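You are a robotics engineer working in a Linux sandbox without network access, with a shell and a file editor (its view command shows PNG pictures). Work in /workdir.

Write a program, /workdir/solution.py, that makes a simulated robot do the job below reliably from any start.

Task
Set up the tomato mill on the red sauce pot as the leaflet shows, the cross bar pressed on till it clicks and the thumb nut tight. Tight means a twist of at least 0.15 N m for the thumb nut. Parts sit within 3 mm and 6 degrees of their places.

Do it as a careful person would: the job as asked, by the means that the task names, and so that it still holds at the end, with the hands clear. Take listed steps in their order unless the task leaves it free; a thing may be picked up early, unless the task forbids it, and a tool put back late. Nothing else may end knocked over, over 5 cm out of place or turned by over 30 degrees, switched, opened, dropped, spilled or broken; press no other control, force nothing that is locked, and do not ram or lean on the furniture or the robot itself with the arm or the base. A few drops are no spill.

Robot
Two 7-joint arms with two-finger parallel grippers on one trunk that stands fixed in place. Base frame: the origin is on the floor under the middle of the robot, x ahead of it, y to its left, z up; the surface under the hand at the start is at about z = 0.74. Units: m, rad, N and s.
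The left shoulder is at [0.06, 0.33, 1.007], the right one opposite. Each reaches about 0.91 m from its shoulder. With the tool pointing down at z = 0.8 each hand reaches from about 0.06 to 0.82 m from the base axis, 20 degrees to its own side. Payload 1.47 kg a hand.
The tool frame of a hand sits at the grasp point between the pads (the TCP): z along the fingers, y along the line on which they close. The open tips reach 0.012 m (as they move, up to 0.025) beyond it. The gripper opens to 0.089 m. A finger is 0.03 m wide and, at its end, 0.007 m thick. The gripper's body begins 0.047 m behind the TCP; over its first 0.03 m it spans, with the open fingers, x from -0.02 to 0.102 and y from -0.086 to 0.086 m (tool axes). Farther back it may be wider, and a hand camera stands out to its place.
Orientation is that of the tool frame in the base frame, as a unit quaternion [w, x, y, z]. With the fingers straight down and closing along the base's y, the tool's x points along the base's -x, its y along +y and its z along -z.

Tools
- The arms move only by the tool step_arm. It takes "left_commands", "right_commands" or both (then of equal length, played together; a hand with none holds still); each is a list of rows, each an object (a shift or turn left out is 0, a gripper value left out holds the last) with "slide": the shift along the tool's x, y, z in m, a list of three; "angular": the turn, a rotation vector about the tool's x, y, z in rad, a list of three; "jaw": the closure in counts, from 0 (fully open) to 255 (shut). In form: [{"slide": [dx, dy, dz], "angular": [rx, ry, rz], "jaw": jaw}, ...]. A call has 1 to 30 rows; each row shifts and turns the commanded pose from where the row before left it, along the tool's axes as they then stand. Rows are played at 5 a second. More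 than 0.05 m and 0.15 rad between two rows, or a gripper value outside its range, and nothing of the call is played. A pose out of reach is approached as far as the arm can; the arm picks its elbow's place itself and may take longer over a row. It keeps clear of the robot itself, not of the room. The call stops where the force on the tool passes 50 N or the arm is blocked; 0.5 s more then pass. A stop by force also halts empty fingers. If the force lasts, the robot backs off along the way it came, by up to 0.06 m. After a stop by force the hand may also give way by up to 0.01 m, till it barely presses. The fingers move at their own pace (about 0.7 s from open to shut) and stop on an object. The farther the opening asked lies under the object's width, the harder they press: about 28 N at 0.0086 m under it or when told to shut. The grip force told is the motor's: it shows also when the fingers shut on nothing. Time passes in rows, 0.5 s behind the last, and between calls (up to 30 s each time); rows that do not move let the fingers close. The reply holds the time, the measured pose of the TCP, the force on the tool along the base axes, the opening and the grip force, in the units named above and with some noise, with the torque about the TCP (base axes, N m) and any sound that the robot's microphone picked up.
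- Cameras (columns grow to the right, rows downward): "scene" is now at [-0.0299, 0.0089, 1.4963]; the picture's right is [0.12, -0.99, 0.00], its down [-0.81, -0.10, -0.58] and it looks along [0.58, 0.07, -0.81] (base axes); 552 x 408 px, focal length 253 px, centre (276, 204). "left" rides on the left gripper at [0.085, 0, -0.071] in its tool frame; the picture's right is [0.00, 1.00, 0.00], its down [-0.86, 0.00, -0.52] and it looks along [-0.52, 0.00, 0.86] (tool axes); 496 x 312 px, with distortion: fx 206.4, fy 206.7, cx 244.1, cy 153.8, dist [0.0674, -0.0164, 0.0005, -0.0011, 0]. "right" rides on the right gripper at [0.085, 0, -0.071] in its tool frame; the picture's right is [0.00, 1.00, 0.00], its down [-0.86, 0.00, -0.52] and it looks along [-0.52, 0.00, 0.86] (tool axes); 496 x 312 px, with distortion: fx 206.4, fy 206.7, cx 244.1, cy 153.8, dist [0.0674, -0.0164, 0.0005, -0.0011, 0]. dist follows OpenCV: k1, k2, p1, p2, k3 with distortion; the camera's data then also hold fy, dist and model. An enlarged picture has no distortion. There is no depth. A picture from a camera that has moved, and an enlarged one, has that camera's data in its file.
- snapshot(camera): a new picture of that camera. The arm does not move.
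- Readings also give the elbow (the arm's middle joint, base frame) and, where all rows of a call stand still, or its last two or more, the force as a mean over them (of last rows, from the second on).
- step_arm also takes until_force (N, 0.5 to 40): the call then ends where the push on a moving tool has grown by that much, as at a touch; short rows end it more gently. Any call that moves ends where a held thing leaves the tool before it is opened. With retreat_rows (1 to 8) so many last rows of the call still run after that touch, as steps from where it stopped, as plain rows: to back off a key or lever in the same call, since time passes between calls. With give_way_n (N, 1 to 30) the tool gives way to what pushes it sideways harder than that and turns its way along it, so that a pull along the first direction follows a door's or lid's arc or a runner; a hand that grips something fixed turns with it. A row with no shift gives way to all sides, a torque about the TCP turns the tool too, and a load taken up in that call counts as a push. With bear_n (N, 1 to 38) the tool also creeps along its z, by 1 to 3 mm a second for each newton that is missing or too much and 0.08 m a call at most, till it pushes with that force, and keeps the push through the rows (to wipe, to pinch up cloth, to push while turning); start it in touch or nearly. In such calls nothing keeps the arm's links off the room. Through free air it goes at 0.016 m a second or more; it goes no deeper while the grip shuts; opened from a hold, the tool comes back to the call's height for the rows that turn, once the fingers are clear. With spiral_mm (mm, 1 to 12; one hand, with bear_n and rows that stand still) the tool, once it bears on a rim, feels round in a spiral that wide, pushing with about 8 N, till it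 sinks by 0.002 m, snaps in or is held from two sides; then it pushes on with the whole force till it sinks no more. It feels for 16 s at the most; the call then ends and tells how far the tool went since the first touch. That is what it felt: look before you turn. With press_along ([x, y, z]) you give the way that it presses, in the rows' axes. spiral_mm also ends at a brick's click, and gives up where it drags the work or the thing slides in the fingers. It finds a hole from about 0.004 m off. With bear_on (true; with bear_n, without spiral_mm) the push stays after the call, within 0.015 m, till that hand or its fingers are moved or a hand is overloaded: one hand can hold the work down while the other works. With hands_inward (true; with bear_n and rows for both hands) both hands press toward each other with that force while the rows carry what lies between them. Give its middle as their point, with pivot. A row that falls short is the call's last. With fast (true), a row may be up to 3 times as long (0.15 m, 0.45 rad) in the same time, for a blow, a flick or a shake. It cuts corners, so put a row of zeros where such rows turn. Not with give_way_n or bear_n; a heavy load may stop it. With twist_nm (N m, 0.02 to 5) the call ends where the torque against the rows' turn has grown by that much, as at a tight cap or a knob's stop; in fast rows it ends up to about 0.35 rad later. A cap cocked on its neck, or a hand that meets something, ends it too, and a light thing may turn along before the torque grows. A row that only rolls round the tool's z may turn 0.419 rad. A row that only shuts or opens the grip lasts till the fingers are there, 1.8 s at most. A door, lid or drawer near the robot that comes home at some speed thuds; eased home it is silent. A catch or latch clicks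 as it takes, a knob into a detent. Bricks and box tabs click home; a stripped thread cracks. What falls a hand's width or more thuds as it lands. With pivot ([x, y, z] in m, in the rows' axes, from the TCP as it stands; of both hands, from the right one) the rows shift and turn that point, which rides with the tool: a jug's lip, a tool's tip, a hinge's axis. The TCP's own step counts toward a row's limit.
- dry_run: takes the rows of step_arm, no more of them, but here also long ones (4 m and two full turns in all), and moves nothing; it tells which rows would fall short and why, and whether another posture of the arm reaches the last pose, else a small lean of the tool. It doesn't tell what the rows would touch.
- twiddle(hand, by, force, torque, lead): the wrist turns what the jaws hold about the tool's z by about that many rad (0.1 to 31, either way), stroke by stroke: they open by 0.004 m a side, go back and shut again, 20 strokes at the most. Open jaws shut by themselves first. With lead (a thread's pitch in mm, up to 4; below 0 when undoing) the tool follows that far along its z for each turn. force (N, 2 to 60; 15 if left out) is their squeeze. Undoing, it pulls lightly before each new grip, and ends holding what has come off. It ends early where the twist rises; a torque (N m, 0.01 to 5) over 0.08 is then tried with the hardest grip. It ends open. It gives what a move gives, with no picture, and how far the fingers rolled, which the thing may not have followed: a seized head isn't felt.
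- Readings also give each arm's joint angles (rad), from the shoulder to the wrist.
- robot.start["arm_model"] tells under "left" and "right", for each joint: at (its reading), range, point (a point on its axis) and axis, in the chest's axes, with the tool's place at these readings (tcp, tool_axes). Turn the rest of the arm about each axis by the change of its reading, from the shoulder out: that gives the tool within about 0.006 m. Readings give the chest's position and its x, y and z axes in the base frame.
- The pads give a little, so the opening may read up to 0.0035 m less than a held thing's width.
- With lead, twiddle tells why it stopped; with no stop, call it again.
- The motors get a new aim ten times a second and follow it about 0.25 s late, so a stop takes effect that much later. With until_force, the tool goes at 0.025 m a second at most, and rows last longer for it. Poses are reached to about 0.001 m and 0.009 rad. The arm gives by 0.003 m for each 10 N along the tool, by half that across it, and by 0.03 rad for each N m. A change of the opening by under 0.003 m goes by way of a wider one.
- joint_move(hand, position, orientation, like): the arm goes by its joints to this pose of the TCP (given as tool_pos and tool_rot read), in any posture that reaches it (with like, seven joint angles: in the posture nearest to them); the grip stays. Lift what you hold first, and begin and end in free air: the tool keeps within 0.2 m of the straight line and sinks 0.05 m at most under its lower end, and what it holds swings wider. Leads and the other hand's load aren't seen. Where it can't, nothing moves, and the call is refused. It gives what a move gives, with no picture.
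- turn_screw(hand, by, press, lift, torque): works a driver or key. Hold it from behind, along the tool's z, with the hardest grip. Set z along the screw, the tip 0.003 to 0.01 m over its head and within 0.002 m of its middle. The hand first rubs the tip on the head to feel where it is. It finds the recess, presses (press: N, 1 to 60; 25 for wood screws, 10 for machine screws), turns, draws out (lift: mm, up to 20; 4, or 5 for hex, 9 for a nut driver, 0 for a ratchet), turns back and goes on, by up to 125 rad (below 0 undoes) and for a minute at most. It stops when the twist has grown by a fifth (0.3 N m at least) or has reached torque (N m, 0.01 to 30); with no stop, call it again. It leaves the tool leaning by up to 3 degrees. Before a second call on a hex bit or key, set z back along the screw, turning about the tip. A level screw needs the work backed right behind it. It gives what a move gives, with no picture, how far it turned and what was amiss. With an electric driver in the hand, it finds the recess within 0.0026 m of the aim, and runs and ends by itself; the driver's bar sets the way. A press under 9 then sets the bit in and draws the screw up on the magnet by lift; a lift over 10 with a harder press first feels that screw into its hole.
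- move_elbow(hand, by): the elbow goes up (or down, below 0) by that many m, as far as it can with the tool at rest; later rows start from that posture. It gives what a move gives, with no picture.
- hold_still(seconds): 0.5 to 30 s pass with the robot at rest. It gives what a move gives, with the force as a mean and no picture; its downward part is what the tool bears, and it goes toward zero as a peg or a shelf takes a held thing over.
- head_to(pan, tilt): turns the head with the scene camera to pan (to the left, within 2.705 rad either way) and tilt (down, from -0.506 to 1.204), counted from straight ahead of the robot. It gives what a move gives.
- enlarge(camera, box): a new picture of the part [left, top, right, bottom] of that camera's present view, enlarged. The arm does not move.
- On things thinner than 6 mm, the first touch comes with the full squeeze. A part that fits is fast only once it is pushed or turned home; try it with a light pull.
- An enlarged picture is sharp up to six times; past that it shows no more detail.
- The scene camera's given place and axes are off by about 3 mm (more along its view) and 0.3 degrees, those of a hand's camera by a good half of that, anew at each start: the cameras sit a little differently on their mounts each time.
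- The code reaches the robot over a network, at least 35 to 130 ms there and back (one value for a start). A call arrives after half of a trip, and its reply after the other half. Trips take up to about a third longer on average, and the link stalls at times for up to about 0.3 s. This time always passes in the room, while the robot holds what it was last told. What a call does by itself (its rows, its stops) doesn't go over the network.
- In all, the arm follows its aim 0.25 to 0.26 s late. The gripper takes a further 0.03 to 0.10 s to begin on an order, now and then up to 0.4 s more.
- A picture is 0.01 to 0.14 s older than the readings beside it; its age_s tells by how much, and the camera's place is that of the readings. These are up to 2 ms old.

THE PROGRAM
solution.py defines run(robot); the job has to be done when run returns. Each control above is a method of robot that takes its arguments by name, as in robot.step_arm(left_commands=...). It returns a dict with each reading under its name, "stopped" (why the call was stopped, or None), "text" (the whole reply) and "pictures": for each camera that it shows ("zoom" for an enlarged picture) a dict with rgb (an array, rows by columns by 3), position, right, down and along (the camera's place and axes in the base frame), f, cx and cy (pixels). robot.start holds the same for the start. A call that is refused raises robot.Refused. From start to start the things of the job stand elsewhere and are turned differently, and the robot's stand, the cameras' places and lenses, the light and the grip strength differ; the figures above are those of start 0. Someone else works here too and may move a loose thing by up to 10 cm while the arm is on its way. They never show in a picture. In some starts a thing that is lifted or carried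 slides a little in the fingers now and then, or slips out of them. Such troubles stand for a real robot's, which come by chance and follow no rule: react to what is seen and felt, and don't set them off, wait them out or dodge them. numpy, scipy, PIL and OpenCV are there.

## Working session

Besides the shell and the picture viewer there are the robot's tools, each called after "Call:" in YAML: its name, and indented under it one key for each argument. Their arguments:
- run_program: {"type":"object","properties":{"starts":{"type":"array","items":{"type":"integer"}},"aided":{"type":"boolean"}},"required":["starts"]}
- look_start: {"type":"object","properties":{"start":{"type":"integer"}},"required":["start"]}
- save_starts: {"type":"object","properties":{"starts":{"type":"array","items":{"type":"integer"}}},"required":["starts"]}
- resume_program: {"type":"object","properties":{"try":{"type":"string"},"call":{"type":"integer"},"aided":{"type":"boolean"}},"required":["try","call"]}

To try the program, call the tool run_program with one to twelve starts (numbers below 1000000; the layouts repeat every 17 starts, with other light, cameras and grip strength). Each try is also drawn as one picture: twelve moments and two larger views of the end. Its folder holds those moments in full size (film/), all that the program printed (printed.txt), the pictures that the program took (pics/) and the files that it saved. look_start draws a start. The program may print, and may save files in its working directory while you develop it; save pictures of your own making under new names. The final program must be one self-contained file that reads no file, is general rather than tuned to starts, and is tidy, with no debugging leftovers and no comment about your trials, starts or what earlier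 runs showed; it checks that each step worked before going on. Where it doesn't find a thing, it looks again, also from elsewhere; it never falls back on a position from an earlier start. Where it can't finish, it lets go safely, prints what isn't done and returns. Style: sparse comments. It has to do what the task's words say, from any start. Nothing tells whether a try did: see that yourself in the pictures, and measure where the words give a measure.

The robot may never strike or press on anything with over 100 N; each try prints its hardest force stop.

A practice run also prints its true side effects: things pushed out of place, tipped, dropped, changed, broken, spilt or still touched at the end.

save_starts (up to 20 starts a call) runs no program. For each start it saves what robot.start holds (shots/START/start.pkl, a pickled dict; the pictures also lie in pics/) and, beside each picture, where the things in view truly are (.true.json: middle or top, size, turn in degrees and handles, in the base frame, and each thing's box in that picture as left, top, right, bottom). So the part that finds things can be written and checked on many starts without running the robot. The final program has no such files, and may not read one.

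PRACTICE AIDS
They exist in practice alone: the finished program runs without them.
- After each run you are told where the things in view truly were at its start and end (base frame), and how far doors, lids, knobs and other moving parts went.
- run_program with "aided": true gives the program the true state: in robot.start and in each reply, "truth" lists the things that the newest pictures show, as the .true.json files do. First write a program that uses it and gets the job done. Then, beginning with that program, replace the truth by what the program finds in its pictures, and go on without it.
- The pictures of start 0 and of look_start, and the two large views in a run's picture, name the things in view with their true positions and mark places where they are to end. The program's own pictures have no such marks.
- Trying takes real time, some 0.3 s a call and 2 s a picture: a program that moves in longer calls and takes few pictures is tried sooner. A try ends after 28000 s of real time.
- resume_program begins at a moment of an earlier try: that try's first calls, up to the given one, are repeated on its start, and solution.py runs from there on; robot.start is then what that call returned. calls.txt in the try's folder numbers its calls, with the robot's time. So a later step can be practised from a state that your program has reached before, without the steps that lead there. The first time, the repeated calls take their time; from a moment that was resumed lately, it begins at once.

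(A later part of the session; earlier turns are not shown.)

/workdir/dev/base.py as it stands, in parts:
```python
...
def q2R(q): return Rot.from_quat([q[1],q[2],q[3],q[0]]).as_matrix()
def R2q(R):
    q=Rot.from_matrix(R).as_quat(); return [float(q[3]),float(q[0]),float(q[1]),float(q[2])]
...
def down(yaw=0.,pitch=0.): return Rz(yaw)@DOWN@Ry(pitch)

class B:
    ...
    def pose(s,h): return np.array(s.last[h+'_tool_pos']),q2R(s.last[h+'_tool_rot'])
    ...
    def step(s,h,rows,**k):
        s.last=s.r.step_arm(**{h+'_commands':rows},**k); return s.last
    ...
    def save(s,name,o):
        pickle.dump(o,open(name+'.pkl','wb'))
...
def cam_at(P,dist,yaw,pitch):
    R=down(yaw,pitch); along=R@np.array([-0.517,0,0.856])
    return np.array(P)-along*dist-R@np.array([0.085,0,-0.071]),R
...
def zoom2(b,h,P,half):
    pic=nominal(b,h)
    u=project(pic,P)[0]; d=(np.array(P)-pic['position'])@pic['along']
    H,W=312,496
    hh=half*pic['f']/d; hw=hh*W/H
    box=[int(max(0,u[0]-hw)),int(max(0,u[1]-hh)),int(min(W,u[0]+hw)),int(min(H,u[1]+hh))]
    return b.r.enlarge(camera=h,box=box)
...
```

View /tmp/a.png

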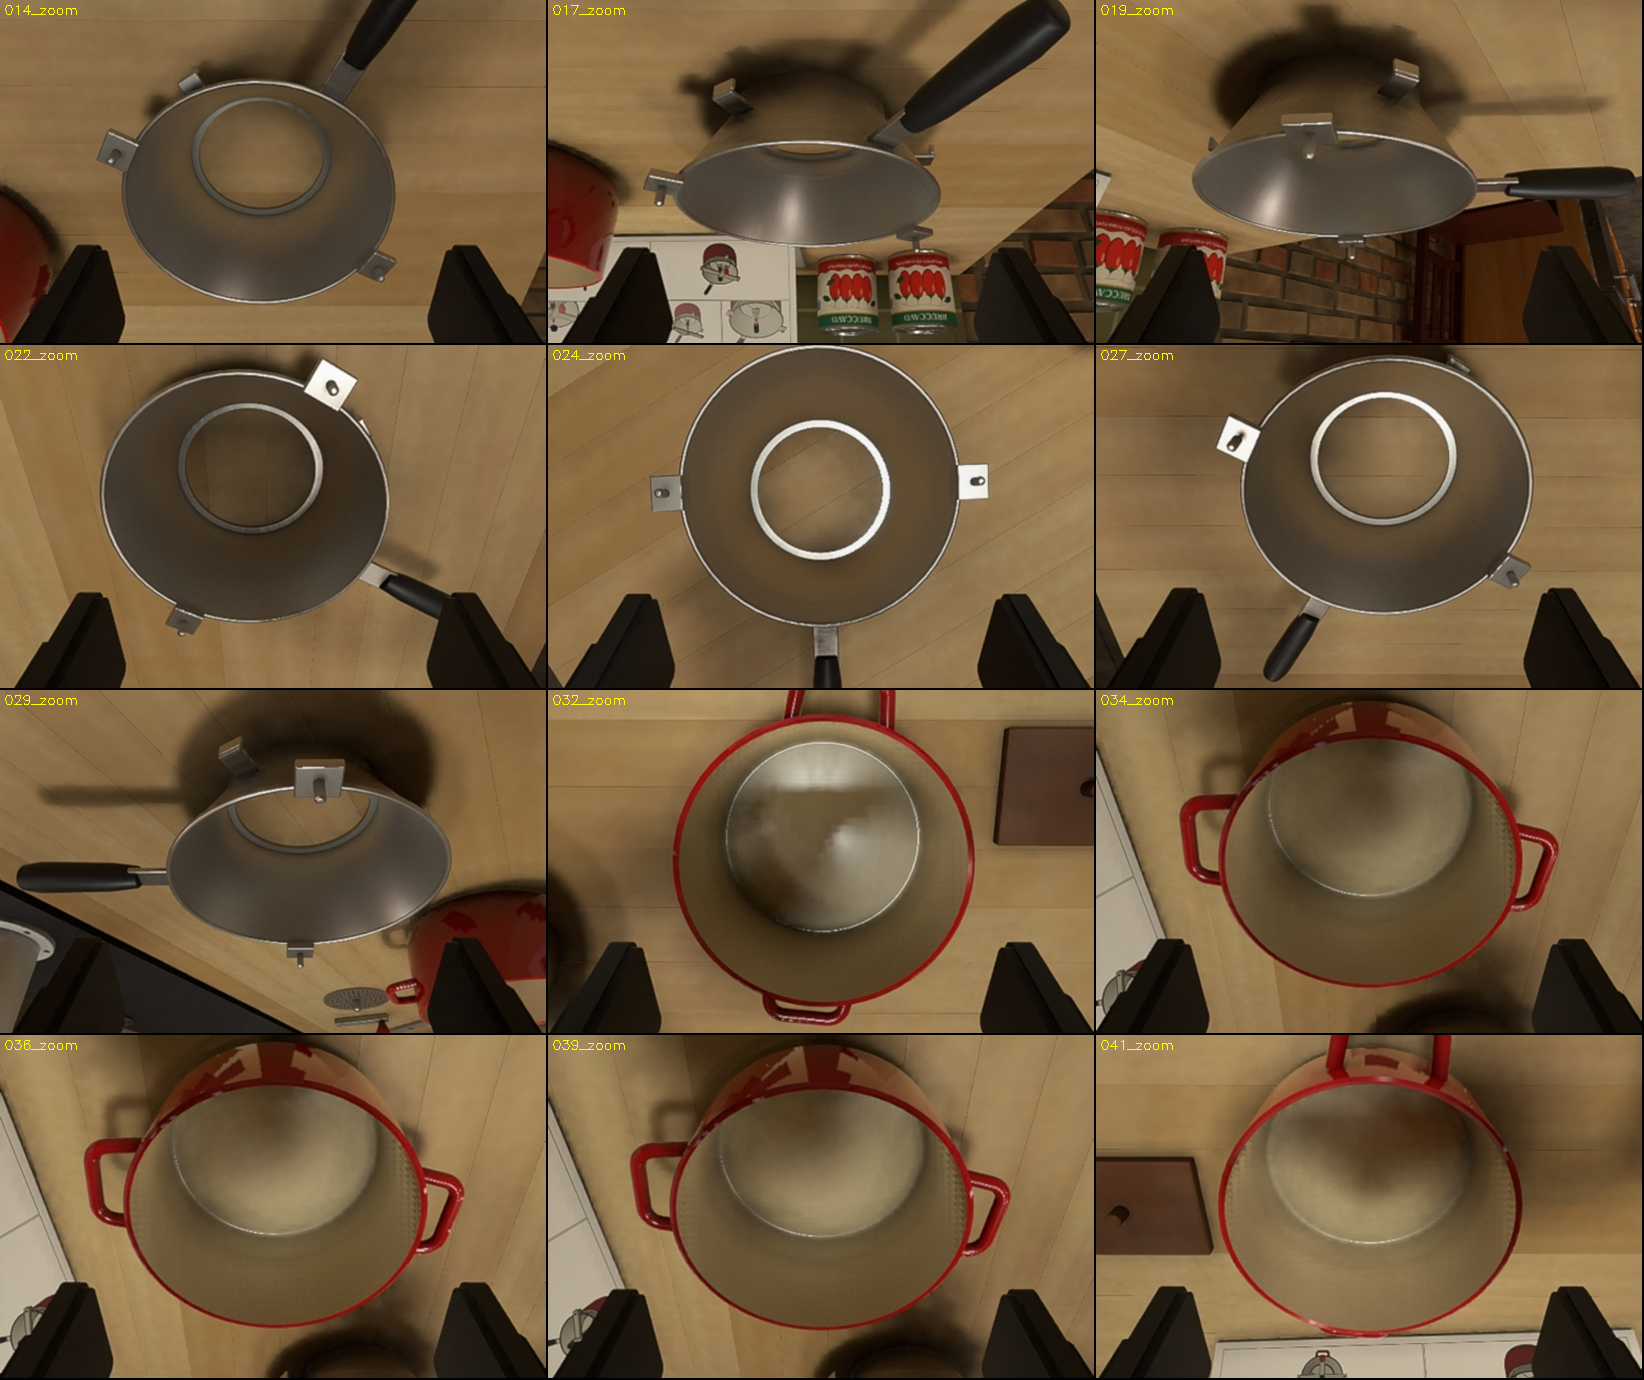

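View /tmp/b.png

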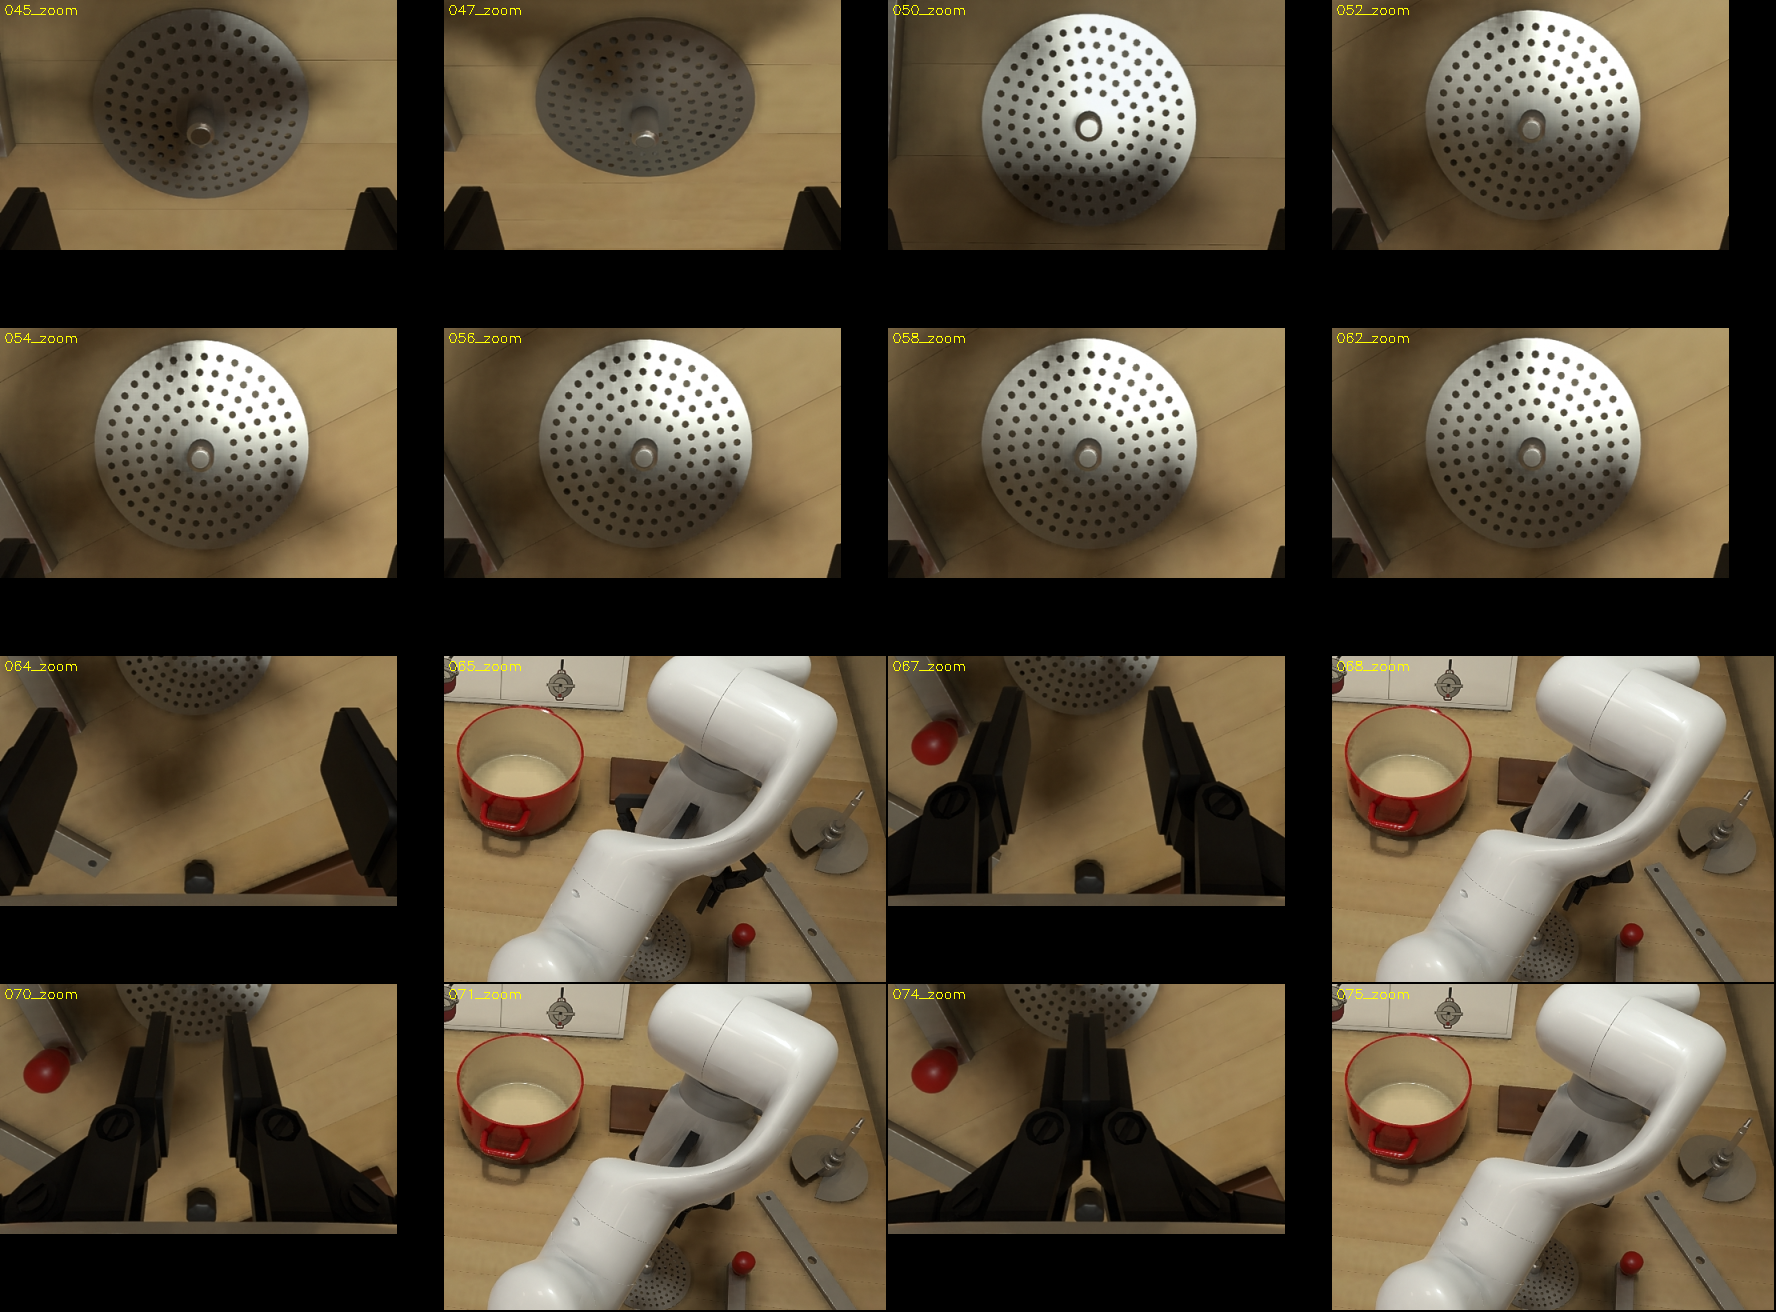

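```bash
cd /workdir; cat > dev/kin.py <<'EOF'
class Kin:
    def __init__(s,start,h):
        m=start['arm_model'][h]; c=np.array(start['chest position'])
        s.at=np.array(m['at']); s.lim=np.array(m['range']); s.pt=np.array(m['point'])+c
        s.ax=np.array(m['axis']); s.ax/=np.linalg.norm(s.ax,axis=1)[:,None]
        s.tcp=np.array(m['tcp'])+c; s.R=Rot.from_matrix(np.array(m['tool_axes']).T).as_matrix()
        s.sh=s.pt[0]; s.sgn=np.sign(s.ax[0,2])
    def fk(s,q):
        R=np.eye(3);t=np.zeros(3);P=[];A=[]
        for i in range(7):
            P.append(R@s.pt[i]+t);A.append(R@s.ax[i])
            Ri=cv2.Rodrigues(s.ax[i]*(q[i]-s.at[i]))[0]
            t=t+R@(s.pt[i]-Ri@s.pt[i]);R=R@Ri
        return R@s.tcp+t,R@s.R,np.array(P),np.array(A)
    def ik(s,p,R,q3=0.):
        p=np.array(p,float)
        w=p-R[:,2]*0.247-s.sh; az=np.arctan2(w[1],w[0])
        wa=(np.arctan2(R[1,0]-R[0,1]*-1*0,R[0,0])-az+np.pi)%(2*np.pi)-np.pi
        q=np.array([s.sgn*az,0.2,q3,1.6,0,1.2,-s.sgn*wa]); free=[0,1,3,4,5,6]
        for it in range(60):
            pc,Rc,P,A=s.fk(q)
            e=np.r_[p-pc,0.3*cv2.Rodrigues(R@Rc.T)[0].ravel()]
            if np.linalg.norm(e)<1e-4:
                return q if np.all((q>s.lim[:,0]+0.03)&(q<s.lim[:,1]-0.03)) and q[3]>0.45 else None
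            J=np.vstack([np.cross(A,pc-P).T,0.3*A.T])[:,free]
            d=np.linalg.solve(J.T@J+1e-4*np.eye(6),J.T@e)
            q[free]+=d*min(1,0.4/np.abs(d).max())
        return None
def tool(psi,tilt=0.):
    return down(psi+np.pi,tilt)
def jm(b,h,p,R,q3=0.):
    k=Kin(b.r.start,h); q=k.ik(p,R,q3)
    if q is None: print('no ik',p); return None
    b.last=o=b.r.joint_move(hand=h,position=[float(x) for x in p],orientation=R2q(R),like=q.tolist())
    pm,Rm=b.pose(h)
    print(h,'jm err mm',np.round((pm-p)*1000,1),'mrad',np.round(Rot.from_matrix(Rm@R.T).as_rotvec()*1000,1),np.round(o[h+'_joint angles']-q,2),o['stopped'],'t',o['t'])
    return o
EOF
cat dev/base.py dev/kin.py > solution.py; cat >> solution.py <<'EOF'
def run(robot):
    b=B(robot); log=[]
    T={t['name']:np.array(t['centre']) for t in robot.start['truth']}
    def shot(h,P,half,tag):
        o=zoom2(b,h,P,half); log.append((tag,h,b.last,o['pictures']['zoom']))
    o=jm(b,'left',[0.35,0.45,1.1],tool(0)); print(o['text'])
    o=jm(b,'right',[0.59,0.06,1.0],tool(0.6))
    k=Kin(robot.start,'right')
    def mv(d,n,still=0):
        for i in range(n):
            p,R=b.pose('right')
            o=b.step('right',[{'slide':(R.T@np.array(d)).tolist()}]+[{}]*still)
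            p2,R2=b.pose('right'); q=np.array(o['right_joint angles'])
            print(np.array(d)*1000,'moved',np.round((p2-p)*1000,1),'at',np.round(p2*1000,1),q,'fk-meas',np.round((k.fk(q)[0]-p2)*1000,1))
    s=np.array([-np.sin(0.63),np.cos(0.63),0]); r=np.array([np.cos(0.63),np.sin(0.63),0]); z=np.array([0,0,1.])
    for d in (s,r,z):
        print('---')
        mv(np.round(d*0.0005,5),8); mv(np.round(-d*0.0005,5),10)
    print('---')
    mv(z*-0.005,5); mv(z*0.005,5)
    C=T['sieve disc']
    for y2,p2,d in ((0.6,0,0.2),(1.57,0,0.2),(1.57,0,0.3),(3.14,0,0.2),(3.14,0.5,0.22),(4.7,0,0.2),(4.7,-0.4,0.2),(5.8,0,0.25)):
        p,R=cam_at(C,d,y2,p2)
        try:
            if jm(b,'right',p,R): shot('right',C,0.065,'disc')
        except robot.Refused as e: print(e)
    for h in ('right','left'):
      for jaw in (0,128,200,255):
        o=b.step(h,[{'jaw':jaw},{},{}]); print(jaw,o[h+'_finger_gap'],o[h+'_grasp_force'])
        o=robot.enlarge(camera=h,box=[120,156,368,312]); log.append(('fingers%d'%jaw,h,b.last,o['pictures']['zoom']))
    pickle.dump(log,open('log.pkl','wb'))
EOF
```

```text
(no output)
```

Call:
run_program:
  starts: [0]
  aided: true

```text
start 0: the program ran to its end; ended at 82 s after 96 calls; force stops 0; side effects: none; picture: runs/005_start0/film.png
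truly, at the start (base frame, m): sauce pot middle [0.592, 0.064, 0.79], turned -6.0 degrees; mill bowl middle [0.451, 0.381, 0.788], turned 61.0 degrees; sieve disc middle [0.363, -0.13, 0.751], turned 104.0 degrees; mill paddle middle [0.557, -0.391, 0.8], turned 154.0 degrees; coil spring middle [0.693, -0.247, 0.757], turned 87.0 degrees; mill crank middle [0.332, -0.242, 0.765], turned -6.0 degrees; cross bar middle [0.402, -0.346, 0.744], turned 26.0 degrees; thumb nut middle [0.551, -0.226, 0.75], turned 13.0 degrees
truly, at the end (base frame, m): sauce pot middle [0.592, 0.064, 0.79], turned -6.0 degrees; mill bowl middle [0.451, 0.381, 0.788], turned 61.0 degrees; sieve disc middle [0.363, -0.13, 0.751], turned 104.0 degrees; mill paddle middle [0.557, -0.391, 0.8], turned 154.0 degrees; coil spring middle [0.693, -0.247, 0.757], turned 87.0 degrees; mill crank middle [0.332, -0.242, 0.765], turned -6.0 degrees; cross bar middle [0.402, -0.346, 0.744], turned 26.0 degrees; thumb nut middle [0.551, -0.226, 0.75], turned 13.0 degrees; drying board middle [0.635, -0.185, 0.754], turned -90.0 degrees
[589.3  58.9 999.2] [ 0.62   0.723  0.026  0.918 -0.016  1.499  0.042] fk-meas [-0.3  0.  -0.8]
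[-0.  -0.  -0.5] moved [ 0.3 -0.2  0. ] at [589.6  58.7 999.2] [ 0.62   0.724  0.026  0.916 -0.016  1.501  0.042] fk-meas [-0.7  0.1 -0.7]
---
[-0. -0. -5.] moved [-0.3 -0.2 -4.7] at [589.3  58.5 994.5] [ 0.62   0.716  0.026  0.941 -0.016  1.482  0.042] fk-meas [-0.6  0.4  0.1]
[-0. -0. -5.] moved [-0.1 -0.1 -5.8] at [589.2  58.4 988.7] [ 0.62   0.714  0.026  0.963 -0.016  1.464  0.042] fk-meas [-0.6  0.6 -0.8]
[-0. -0. -5.] moved [ 0.2  0.2 -4.5] at [589.4  58.6 984.2] [ 0.618  0.709  0.026  0.983 -0.016  1.449  0.042] fk-meas [-0.4 -0.7 -0.3]
[-0. -0. -5.] moved [-0.1 -0.1 -5.1] at [589.3  58.5 979.1] [ 0.618  0.707  0.026  1.    -0.016  1.433  0.042] fk-meas [-0.  -0.3  0.1]
[-0. -0. -5.] moved [-0.1  0.2 -5.5] at [589.2  58.7 973.6] [ 0.618  0.705  0.026  1.019 -0.016  1.415  0.044] fk-meas [ 0.2 -0.2  0.1]
[0. 0. 5.] moved [-0.1 -0.1  5.1] at [589.1  58.6 978.7] [ 0.618  0.707  0.026  1.004 -0.016  1.431  0.044] fk-meas [-0.2 -0.6 -1.1]
[0. 0. 5.] moved [0.6 0.2 5. ] at [589.7  58.8 983.7] [ 0.618  0.712  0.028  0.979 -0.016  1.449  0.042] fk-meas [-0.6  0.3 -0.1]
[0. 0. 5.] moved [-0.3 -0.2  4. ] at [589.4  58.6 987.7] [ 0.618  0.716  0.028  0.963 -0.016  1.463  0.042] fk-meas [-0.4  0.3 -1. ]
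[0. 0. 5.] moved [0.1 0.1 5.6] at [589.5  58.7 993.3] [ 0.618  0.719  0.028  0.941 -0.016  1.482  0.042] fk-meas [-0.6 -0.1 -0.7]
[0. 0. 5.] moved [-0.2  1.   5.1] at [589.3  59.7 998.4] [ 0.62   0.726  0.028  0.915 -0.017  1.499  0.044] fk-meas [-0.3  0.1 -0.6]
no ik [ 0.34781382 -0.14038942  0.8512    ]
right jm err mm [ 0.3 -0.2  0.1] mrad [ 4.2 -1.4  0.8] [ 0.01 -0.   -0.01  0.    0.   -0.   -0.  ] None t 58.2
right jm err mm [ 0.2 -0.4 -0.5] mrad [ 7.1 -1.4  0.8] [ 0.02 -0.   -0.02  0.01 -0.   -0.01 -0.  ] None t 59.3
right jm err mm [ 0.  -0.3  0.2] mrad [-2.   0.  -4.4] [ 0.01  0.   -0.   -0.   -0.    0.    0.  ] None t 61.7
right jm err mm [-0.3  0.8  0.4] mrad [ 1.9 -1.1  2.1] [-0. -0.  0.  0.  0. -0. -0.] None t 63.5
right jm err mm [-0.4  0.3  0.4] mrad [-1.4 -4.2  1.1] [ 0.03 -0.   -0.03  0.   -0.01 -0.    0.01] None t 66.9
right jm err mm [ 0.1 -0.2  0.4] mrad [-0.1 -1.4 -1.8] [-0.08  0.    0.08 -0.   -0.02  0.    0.01] None t 68.2
right jm err mm [ 0.1 -0.1 -0.3] mrad [ 1.9 -0.5  0.5] [ 0.02 -0.   -0.02  0.   -0.01 -0.    0.  ] None t 70.6
0 0.0888 0.1
128 0.0439 0.0
200 0.0189 0.1
255 0.0 22.6
0 0.0889 0.1
128 0.0446 0.1
200 0.0192 0.0
255 0.0002 20.3
```

```bash
cd /workdir; R=$(ls -d runs/* | tail -1); ls $R; head -90 $R/printed.txt | cut -c1-170
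```

```text
calls.txt
film
film.png
log.pkl
pics
printed.txt
solution.py
left jm err mm [-0.3 -0.2 -0.3] mrad [ 2. -2.  4.] [ 0.03 -0.   -0.02  0.   -0.01 -0.    0.02] None t 3.0
t: 3.0
left_tool_pos: [0.3497, 0.4498, 1.0997]
left_tool_rot: [-0.001, 1.0, 0.002, 0.001]
left_wrist_force: [0.5, -0.7, -1.1]
left_wrist_torque: [0.01, -0.02, -0.02]
left_finger_gap: 0.0889
left_grasp_force: 0.0
left_joint angles: [-0.365, -0.552, -0.019, 2.166, -0.01, 1.524, -0.377]
left_elbow: [-0.0418, 0.2936, 1.2829]
right_tool_pos: [0.4391, -0.3712, 1.1108]
right_tool_rot: [0.0, 0.0, 1.0, 0.0]
right_wrist_force: [-0.5, -0.5, 0.3]
right_wrist_torque: [-0.02, 0.0, 0.02]
right_finger_gap: 0.0888
right_grasp_force: 0.1
right_joint angles: [-1.089, -0.473, 0.738, 1.937, 0.311, 1.566, 2.731]
right_elbow: [0.0446, -0.2266, 1.2853]
chest position: [-0.0001, -0.0001, 1.0068]
chest axes: [[1.0, 0.0001, 0.0], [-0.0001, 1.0, 0.0], [0.0, 0.0, 1.0]]
head pan, tilt: [0.122, 0.951]
right jm err mm [-0.2  0.4 -0.3] mrad [1.9 0.6 1.1] [-0.01 -0.    0.02  0.01 -0.01 -0.01  0.01] None t 6.8
---
[-0.29  0.4   0.  ] moved [ 0.2 -0.4  0.4] at [ 590.    60.  1000.1] [ 0.621  0.733  0.024  0.897 -0.014  1.51   0.042] fk-meas [ 0.  -0.4 -0.2]
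[-0.29  0.4   0.  ] moved [-0.4  1.1  0.2] at [ 589.6   61.1 1000.3] [ 0.623  0.737  0.024  0.892 -0.014  1.511  0.044] fk-meas [ 0.2 -0.  -1. ]
[-0.29  0.4   0.  ] moved [ 0.1 -0.1 -0.3] at [ 589.7   61.  1000. ] [ 0.623  0.737  0.024  0.892 -0.014  1.511  0.044] fk-meas [ 0.1  0.1 -0.7]
[-0.29  0.4   0.  ] moved [-1.   0.8 -0.2] at [588.7  61.8 999.8] [ 0.625  0.733  0.024  0.897 -0.014  1.51   0.045] fk-meas [-0.2 -0.   0.1]
[-0.29  0.4   0.  ] moved [ 0.2 -0.1  0.2] at [ 588.9   61.7 1000. ] [ 0.625  0.733  0.024  0.897 -0.014  1.51   0.045] fk-meas [-0.4  0.1 -0.1]
[-0.29  0.4   0.  ] moved [-0.6  1.1  0.3] at [ 588.3   62.8 1000.3] [ 0.627  0.737  0.024  0.89  -0.014  1.513  0.047] fk-meas [-0.2  0.3 -0.3]
[-0.29  0.4   0.  ] moved [ 0.1 -0.1 -0.2] at [ 588.4   62.7 1000.1] [ 0.627  0.737  0.024  0.892 -0.014  1.511  0.047] fk-meas [-0.2  0.5 -0.8]
[-0.29  0.4   0.  ] moved [0. 0. 0.] at [ 588.4   62.7 1000.1] [ 0.627  0.737  0.024  0.892 -0.014  1.511  0.047] fk-meas [-0.2  0.5 -0.8]
[ 0.29 -0.4  -0.  ] moved [-0.3 -0.6 -0.4] at [588.1  62.1 999.7] [ 0.625  0.73   0.024  0.904 -0.014  1.506  0.047] fk-meas [ 0.1 -0.5 -0.5]
[ 0.29 -0.4  -0.  ] moved [-0.2 -1.   0.1] at [587.9  61.1 999.8] [ 0.625  0.726  0.024  0.909 -0.014  1.504  0.047] fk-meas [-0.1  0.3  0.1]
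[ 0.29 -0.4  -0.  ] moved [0.5 0.1 0.3] at [ 588.4   61.2 1000.1] [ 0.625  0.731  0.024  0.902 -0.014  1.508  0.045] fk-meas [-0.3  0.3 -0.8]
[ 0.29 -0.4  -0.  ] moved [1.1 0.3 0. ] at [ 589.5   61.5 1000.1] [ 0.623  0.737  0.024  0.892 -0.014  1.511  0.045] fk-meas [ 0.3 -0.4 -0.8]
[ 0.29 -0.4  -0.  ] moved [ 0.1 -1.2 -0.1] at [ 589.6   60.3 1000. ] [ 0.623  0.733  0.024  0.897 -0.014  1.51   0.044] fk-meas [-0.4  0.4 -0.1]
[ 0.29 -0.4  -0.  ] moved [-0.1  0.2  0.2] at [ 589.5   60.5 1000.2] [ 0.623  0.733  0.024  0.897 -0.014  1.51   0.044] fk-meas [-0.3  0.2 -0.3]
[ 0.29 -0.4  -0.  ] moved [ 0.  -0.1 -0.1] at [ 589.5   60.4 1000.1] [ 0.623  0.733  0.024  0.897 -0.014  1.51   0.044] fk-meas [-0.3  0.3 -0.2]
[ 0.29 -0.4  -0.  ] moved [0.  0.1 0. ] at [ 589.5   60.5 1000.1] [ 0.623  0.733  0.024  0.897 -0.014  1.51   0.044] fk-meas [-0.3  0.2 -0.2]
[ 0.29 -0.4  -0.  ] moved [ 1.2 -0.9 -0.1] at [ 590.7   59.6 1000. ] [ 0.62   0.735  0.024  0.894 -0.014  1.511  0.042] fk-meas [-0.  -0.3 -0.2]
[ 0.29 -0.4  -0.  ] moved [-0.1  0.1 -0.1] at [590.6  59.7 999.9] [ 0.621  0.735  0.024  0.894 -0.014  1.511  0.042] fk-meas [-0.3  0.1 -0.1]
---
[0.4  0.29 0.  ] moved [0.  0.  0.1] at [ 590.6   59.7 1000. ] [ 0.621  0.735  0.024  0.894 -0.014  1.511  0.042] fk-meas [-0.3  0.1 -0.2]
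[0.4  0.29 0.  ] moved [ 0.   0.  -0.1] at [590.6  59.7 999.9] [ 0.621  0.735  0.024  0.894 -0.014  1.511  0.042] fk-meas [-0.3  0.1 -0.1]
[0.4  0.29 0.  ] moved [1.1 0.  0.2] at [ 591.7   59.7 1000.1] [ 0.62   0.742  0.024  0.883 -0.014  1.515  0.042] fk-meas [-0.2  0.1 -0.6]
[0.4  0.29 0.  ] moved [-0.1  0.1  0.1] at [ 591.6   59.8 1000.2] [ 0.62   0.742  0.024  0.883 -0.014  1.515  0.042] fk-meas [-0.1  0.  -0.7]
[0.4  0.29 0.  ] moved [ 0.8  0.  -0.5] at [592.4  59.8 999.7] [ 0.62   0.747  0.024  0.874 -0.014  1.52   0.04 ] fk-meas [-0.5  0.2 -0.1]
[0.4  0.29 0.  ] moved [-0.3  0.1  0.6] at [ 592.1   59.9 1000.3] [ 0.62   0.745  0.024  0.874 -0.014  1.518  0.04 ] fk-meas [0.2 0.4 0.8]
[0.4  0.29 0.  ] moved [ 0.9  1.3 -0.3] at [ 593.    61.2 1000. ] [ 0.621  0.756  0.024  0.859 -0.014  1.525  0.042] fk-meas [-0.2  0.2 -0.4]
[0.4  0.29 0.  ] moved [0.8 0.  0.4] at [ 593.8   61.2 1000.4] [ 0.62   0.763  0.024  0.846 -0.016  1.531  0.04 ] fk-meas [ 0.4 -0.3 -0.4]
[-0.4  -0.29 -0.  ] moved [-0.5  0.  -0.2] at [ 593.3   61.2 1000.2] [ 0.621  0.757  0.024  0.857 -0.016  1.527  0.042] fk-meas [-0.3 -0.3 -0.5]
[-0.4  -0.29 -0.  ] moved [-1.  -0.2 -0.3] at [592.3  61.  999.9] [ 0.621  0.75   0.024  0.867 -0.016  1.522  0.042] fk-meas [ 0.2 -0.4  0.6]
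[-0.4  -0.29 -0.  ] moved [ 0.2 -1.   0.4] at [ 592.5   60.  1000.3] [ 0.62   0.747  0.024  0.874 -0.014  1.518  0.04 ] fk-meas [-0.2  0.3 -0.5]
[-0.4  -0.29 -0.  ] moved [-0.2  0.9 -0.6] at [592.3  60.9 999.7] [ 0.621  0.75   0.024  0.867 -0.016  1.522  0.042] fk-meas [ 0.2 -0.3  0.8]
[-0.4  -0.29 -0.  ] moved [-1.1 -0.1  0.6] at [ 591.2   60.8 1000.3] [ 0.621  0.744  0.024  0.878 -0.016  1.517  0.042] fk-meas [ 0.6 -0.6 -0.1]
[-0.4  -0.29 -0.  ] moved [ 0.3 -1.2  0.2] at [ 591.5   59.6 1000.5] [ 0.62   0.74   0.024  0.885 -0.014  1.515  0.042] fk-meas [-0.3  0.  -0.5]
[-0.4  -0.29 -0.  ] moved [-0.1  0.1 -0.1] at [ 591.4   59.7 1000.4] [ 0.62   0.74   0.024  0.885 -0.014  1.515  0.042] fk-meas [-0.2 -0.1 -0.4]
[-0.4  -0.29 -0.  ] moved [0. 0. 0.] at [ 591.4   59.7 1000.4] [ 0.62   0.74   0.024  0.885 -0.014  1.515  0.042] fk-meas [-0.2 -0.1 -0.4]
[-0.4  -0.29 -0.  ] moved [-1.1  0.1 -0.4] at [ 590.3   59.8 1000. ] [ 0.621  0.735  0.024  0.895 -0.016  1.51   0.042] fk-meas [ 0.3 -0.3 -0.6]
[-0.4  -0.29 -0.  ] moved [-0.8 -1.4 -1. ] at [589.5  58.4 999. ] [ 0.62   0.724  0.024  0.916 -0.014  1.501  0.042] fk-meas [-0.3  0.  -0.5]
---
[0.  0.  0.5] moved [0.7 0.3 0.3] at [590.2  58.7 999.3] [ 0.62   0.728  0.024  0.906 -0.014  1.506  0.042] fk-meas [-0.4  0.   0.4]
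[0.  0.  0.5] moved [-0.1  0.1  1.7] at [ 590.1   58.8 1001. ] [ 0.62   0.73   0.024  0.902 -0.014  1.51   0.042] fk-meas [-0.5 -0.2 -1.2]
[0.  0.  0.5] moved [ 0.1  0.  -0.1] at [ 590.2   58.8 1000.9] [ 0.62   0.73   0.024  0.902 -0.014  1.51   0.042] fk-meas [-0.6 -0.2 -1.1]
[0.  0.  0.5] moved [-0.1 -1.   1.1] at [ 590.1   57.8 1002. ] [ 0.618  0.726  0.024  0.902 -0.014  1.51   0.04 ] fk-meas [ 0.3 -0.3  0.4]
[0.  0.  0.5] moved [0.  0.1 0. ] at [ 590.1   57.9 1002. ] [ 0.618  0.726  0.024  0.902 -0.014  1.51   0.04 ] fk-meas [ 0.3 -0.4  0.4]
[0.  0.  0.5] moved [-0.1  0.8  1.1] at [ 590.    58.7 1003.1] [ 0.62   0.731  0.024  0.892 -0.016  1.517  0.042] fk-meas [ 0.1 -0.5 -0.3]
[0.  0.  0.5] moved [ 0.   0.  -0.4] at [ 590.    58.7 1002.7] [ 0.62   0.731  0.024  0.892 -0.016  1.517  0.042] fk-meas [ 0.1 -0.5  0.1]
[0.  0.  0.5] moved [0.  0.2 1.2] at [ 590.    58.9 1003.9] [ 0.62   0.731  0.024  0.888 -0.016  1.52   0.042] fk-meas [ 0.1 -0.7  0.4]
[-0.  -0.  -0.5] moved [ 0.   0.  -0.3] at [ 590.    58.9 1003.6] [ 0.62   0.733  0.024  0.888 -0.016  1.52   0.042] fk-meas [ 0.1 -0.7 -0.7]
[-0.  -0.  -0.5] moved [ 0.  -0.2 -1.2] at [ 590.    58.7 1002.4] [ 0.62   0.731  0.024  0.894 -0.016  1.515  0.042] fk-meas [ 0.2 -0.4 -0.3]
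[-0.  -0.  -0.5] moved [0.  0.  0.3] at [ 590.    58.7 1002.7] [ 0.62   0.731  0.024  0.894 -0.016  1.515  0.042] fk-meas [ 0.2 -0.4 -0.6]
[-0.  -0.  -0.5] moved [ 0.   0.3 -1.2] at [ 590.    59.  1001.5] [ 0.62   0.73   0.024  0.899 -0.016  1.511  0.042] fk-meas [ 0.2 -0.6 -0.5]
[-0.  -0.  -0.5] moved [0.  0.  0.3] at [ 590.    59.  1001.8] [ 0.62   0.73   0.024  0.899 -0.016  1.511  0.042] fk-meas [ 0.2 -0.6 -0.8]
[-0.  -0.  -0.5] moved [-0.1 -0.2 -1.4] at [ 589.9   58.8 1000.4] [ 0.62   0.73   0.024  0.902 -0.016  1.508  0.042] fk-meas [ 0.4 -0.3 -0.5]
[-0.  -0.  -0.5] moved [0.  0.  0.3] at [ 589.9   58.8 1000.7] [ 0.62   0.728  0.024  0.902 -0.016  1.508  0.042] fk-meas [ 0.4 -0.3  0.5]
[-0.  -0.  -0.5] moved [ 0.  -0.1 -1. ] at [589.9  58.7 999.7] [ 0.62   0.728  0.024  0.908 -0.016  1.504  0.042] fk-meas [ 0.3 -0.3 -0.7]
[-0.  -0.  -0.5] moved [-0.6  0.2 -0.5] at [589.3  58.9 999.2] [ 0.62   0.723  0.026  0.918 -0.016  1.499  0.042] fk-meas [-0.3  0.  -0.8]
[-0.  -0.  -0.5] moved [ 0.3 -0.2  0. ] at [589.6  58.7 999.2] [ 0.62   0.724  0.026  0.916 -0.016  1.501  0.042] fk-meas [-0.7  0.1 -0.7]
---
[-0. -0. -5.] moved [-0.3 -0.2 -4.7] at [589.3  58.5 994.5] [ 0.62   0.716  0.026  0.941 -0.016  1.482  0.042] fk-meas [-0.6  0.4  0.1]
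[-0. -0. -5.] moved [-0.1 -0.1 -5.8] at [589.2  58.4 988.7] [ 0.62   0.714  0.026  0.963 -0.016  1.464  0.042] fk-meas [-0.6  0.6 -0.8]
[-0. -0. -5.] moved [ 0.2  0.2 -4.5] at [589.4  58.6 984.2] [ 0.618  0.709  0.026  0.983 -0.016  1.449  0.042] fk-meas [-0.4 -0.7 -0.3]
[-0. -0. -5.] moved [-0.1 -0.1 -5.1] at [589.3  58.5 979.1] [ 0.618  0.707  0.026  1.    -0.016  1.433  0.042] fk-meas [-0.  -0.3  0.1]
[-0. -0. -5.] moved [-0.1  0.2 -5.5] at [589.2  58.7 973.6] [ 0.618  0.705  0.026  1.019 -0.016  1.415  0.044] fk-meas [ 0.2 -0.2  0.1]
[0. 0. 5.] moved [-0.1 -0.1  5.1] at [589.1  58.6 978.7] [ 0.618  0.707  0.026  1.004 -0.016  1.431  0.044] fk-meas [-0.2 -0.6 -1.1]
[0. 0. 5.] moved [0.6 0.2 5. ] at [589.7  58.8 983.7] [ 0.618  0.712  0.028  0.979 -0.016  1.449  0.042] fk-meas [-0.6  0.3 -0.1]
[0. 0. 5.] moved [-0.3 -0.2  4. ] at [589.4  58.6 987.7] [ 0.618  0.716  0.028  0.963 -0.016  1.463  0.042] fk-meas [-0.4  0.3 -1. ]
[0. 0. 5.] moved [0.1 0.1 5.6] at [589.5  58.7 993.3] [ 0.618  0.719  0.028  0.941 -0.016  1.482  0.042] fk-meas [-0.6 -0.1 -0.7]
[0. 0. 5.] moved [-0.2  1.   5.1] at [589.3  59.7 998.4] [ 0.62   0.726  0.028  0.915 -0.017  1.499  0.044] fk-meas [-0.3  0.1 -0.6]
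```

```bash
cd /workdir; cat > dev/vis.py <<'EOF'
import numpy as np, cv2, pickle, json, sys
from scipy.spatial.transform import Rotation as Rot
from scipy.optimize import least_squares
def rod(v): return cv2.Rodrigues(np.array(v,float))[0]
class V:
    def __init__(s,pic):
        s.rgb=pic['rgb']; s.p0=np.array(pic['position'],float)
        s.R0=Rot.from_matrix(np.array([pic['right'],pic['down'],pic['along']]).T).as_matrix()
        s.f=pic['f']; s.c=np.array([pic['cx'],pic['cy']]); s.set(np.zeros(6))
        lab=cv2.cvtColor(s.rgb.astype(np.float32)/255,cv2.COLOR_RGB2Lab)*np.float32([1,1.5,1.5])
        s.im=cv2.GaussianBlur(lab,(0,0),0.7)
    def set(s,d): s.p=s.p0+s.R0@d[:3]; s.R=s.R0@rod(d[3:])
    def pr(s,P):
        X=(np.asarray(P)-s.p)@s.R; return s.f*X[...,:2]/X[...,2:]+s.c
    def ray(s,u):
        u=np.asarray(u,float); d=np.concatenate([(u-s.c)/s.f,np.ones(u.shape[:-1]+(1,))],-1)@s.R.T
        return d/np.linalg.norm(d,axis=-1,keepdims=True)
    def onz(s,u,z):
        d=s.ray(u); return s.p+d*((z-s.p[2])/d[...,2:])
def load(png):
    d=json.load(open(png[:-4]+'.json')); d['rgb']=cv2.imread(png)[...,::-1].copy(); return V(d)
def circle(c,r,n=90,a0=0,a1=2*np.pi):
    a=np.linspace(a0,a1,n,endpoint=False)+(a1-a0)/n/2
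    P=np.c_[np.cos(a),np.sin(a),0*a]*r+c; T=np.c_[-np.sin(a),np.cos(a),0*a]
    return np.stack([P,P+1e-4*T],1)
def seg(a,b,n=8):
    a=np.array(a,float);b=np.array(b,float); t=(np.arange(n)+.5)[:,None]/n; P=a+(b-a)*t
    return np.stack([P,P+1e-4*(b-a)/np.linalg.norm(b-a)],1)
def poly(pts,n=4):
    return np.concatenate([seg(pts[i],pts[(i+1)%len(pts)],n) for i in range(len(pts))])
def edges(v,E,rad):
    U=v.pr(E); u=U[:,0]; t=U[:,1]-u; t/=np.linalg.norm(t,axis=1)[:,None]+1e-12; n=np.c_[t[:,1],-t[:,0]]
    s=np.arange(-rad-1,rad+1.01,0.5)
    G=u[:,None,None]+s[None,:,None,None]*n[:,None,None]+np.array([-1.5,0,1.5])[None,None,:,None]*t[:,None,None]
    G=G.astype(np.float32).reshape(len(u),-1,2)
    prof=cv2.remap(v.im,G[...,0],G[...,1],cv2.INTER_LINEAR,borderMode=cv2.BORDER_REPLICATE).reshape(len(u),len(s),3,3).mean(2)
    g=np.linalg.norm(prof[:,2:]-prof[:,:-2],axis=2); s=s[1:-1]
    pk=np.zeros_like(g); pk[:,1:-1]=g[:,1:-1]*((g[:,1:-1]>=g[:,2:])&(g[:,1:-1]>=g[:,:-2]))
    k=np.clip((np.sqrt(pk)*np.exp(-0.5*(s/(0.8*rad))**2)).argmax(1),1,len(s)-2); i=np.arange(len(u))
    a,b,c=g[i,k-1],g[i,k],g[i,k+1]; off=s[k]+0.25*(a-c)/np.minimum(a-2*b+c,-1e-6)*(pk[i,k]>0)
    H,W=v.im.shape[:2]; ok=(u[:,0]>2)&(u[:,0]<W-3)&(u[:,1]>2)&(u[:,1]<H-3)
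    m=pk[i,k]
    return u+off[:,None]*n,n,ok*m/(m+2)
def fit(views,model,x0,rads=(8,5,3,2,2),prior=None,scale=None):
    x=np.array(x0,float)
    for rad in rads:
        obs=[edges(v,model(x,v),rad) for v in views]
        def res(x):
            r=[((v.pr(model(x,v)[:,0])-u)*n).sum(1)*w for v,(u,n,w) in zip(views,obs)]
            if prior: r.append(prior(x))
            return np.concatenate(r)
        o=least_squares(res,x,loss='cauchy',f_scale=max(0.4,rad/6),x_scale='jac',max_nfev=8); x=o.x
    print('rms',np.median(np.abs(o.fun[o.fun!=0])))
    return x
def draw(v,E,sc=2,col=(0,255,0),im=None):
    if im is None: im=cv2.resize(v.rgb[...,::-1],None,fx=sc,fy=sc,interpolation=cv2.INTER_CUBIC).copy()
    for u in v.pr(E[:,0] if E.ndim==3 else E):
        if np.all(np.abs(u)<5000): cv2.circle(im,(int(round((u[0]+.5)*sc-.5)),int(round((u[1]+.5)*sc-.5))),0 if sc<2 else 1,col,-1)
    return im
def sheet(ims,cols,out):
    H=max(i.shape[0] for i in ims);W=max(i.shape[1] for i in ims)
    ims=[cv2.copyMakeBorder(i,0,H-i.shape[0]+2,0,W-i.shape[1]+2,0) for i in ims]
    while len(ims)%cols: ims.append(np.zeros_like(ims[0]))
    cv2.imwrite(out,np.vstack([np.hstack(ims[i:i+cols]) for i in range(0,len(ims),cols)]))
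def Rz(a): return rod([0,0,a])
EOF
cat > dev/m1.py <<'EOF'
from vis import *
L=pickle.load(open('../runs/005_start0/log.pkl','rb'))+pickle.load(open('../runs/004_start0/log.pkl','rb'))
# nominal mount
from base import q2R
for tag,h,o,pic in L[:7]:
    v=V(pic); R=q2R(o[h+'_tool_rot']); p=np.array(o[h+'_tool_pos'])
    print(np.round(R.T@(v.p-p),4),np.round(R.T@v.R[:,2],4))
vs=[V(p) for t,h,o,p in L if t=='disc'][:10]
def model(x,v):
    v.set(x[:6]); c=x[6:9]
    d=v.p-c; a=np.arctan2(d[1],d[0])
    return np.concatenate([circle(c,x[9],90,a+np.pi/2+.2,a+1.5*np.pi-.2) if np.hypot(*d[:2])>0.05 else circle(c,x[9],90), ])
def model(x,v):
    v.set(x[:6]); c=x[6:9]
    return np.concatenate([circle(c,x[9],90,v.a0,v.a1),circle(c+[0,0,x[10]],x[11],20)])
for v in vs:
    d=v.p-[0.363,-0.13,0.744]; a=np.arctan2(d[1],d[0]); h=np.arccos(min(1,0.058/np.hypot(*d[:2])))
    v.a0,v.a1=a+h,a+2*np.pi-h
x=fit(vs,model,[0]*6+[0.363,-0.13,0.744,0.058,0.018,0.004],prior=lambda x:x[:6]/np.array([.002]*3+[.003]*3)*0.5)
print(np.round(x*1000,2))
np.save('he_right0.npy',x[:6])
sheet([draw(v,model(x,v),1.5) for v in vs[:6]],2,'/tmp/a.png')
EOF
cd dev; python3 m1.py
```

```text
[ 0.085   0.0003 -0.071 ] [-0.517   0.0014  0.856 ]
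[ 0.0848 -0.0001 -0.071 ] [-5.159e-01  8.000e-04  8.567e-01]
[ 0.0854 -0.0003 -0.071 ] [-0.5173  0.0011  0.8558]
[ 0.0854 -0.0001 -0.0711] [-0.5175 -0.0011  0.8557]
[ 0.0851  0.     -0.0711] [-5.181e-01  5.000e-04  8.553e-01]
[ 0.0852 -0.0004 -0.071 ] [-0.5168 -0.      0.8561]
[ 0.0852 -0.     -0.0709] [-5.174e-01  6.000e-04  8.558e-01]
rms 0.24283993416886435
[ 2.8000e-01  5.4000e-01 -2.0900e+00 -2.7900e+00 -3.0800e+00 -7.4300e+00
  3.6315e+02 -1.2994e+02  7.4388e+02  5.7630e+01  1.8900e+01  4.3900e+00]
```

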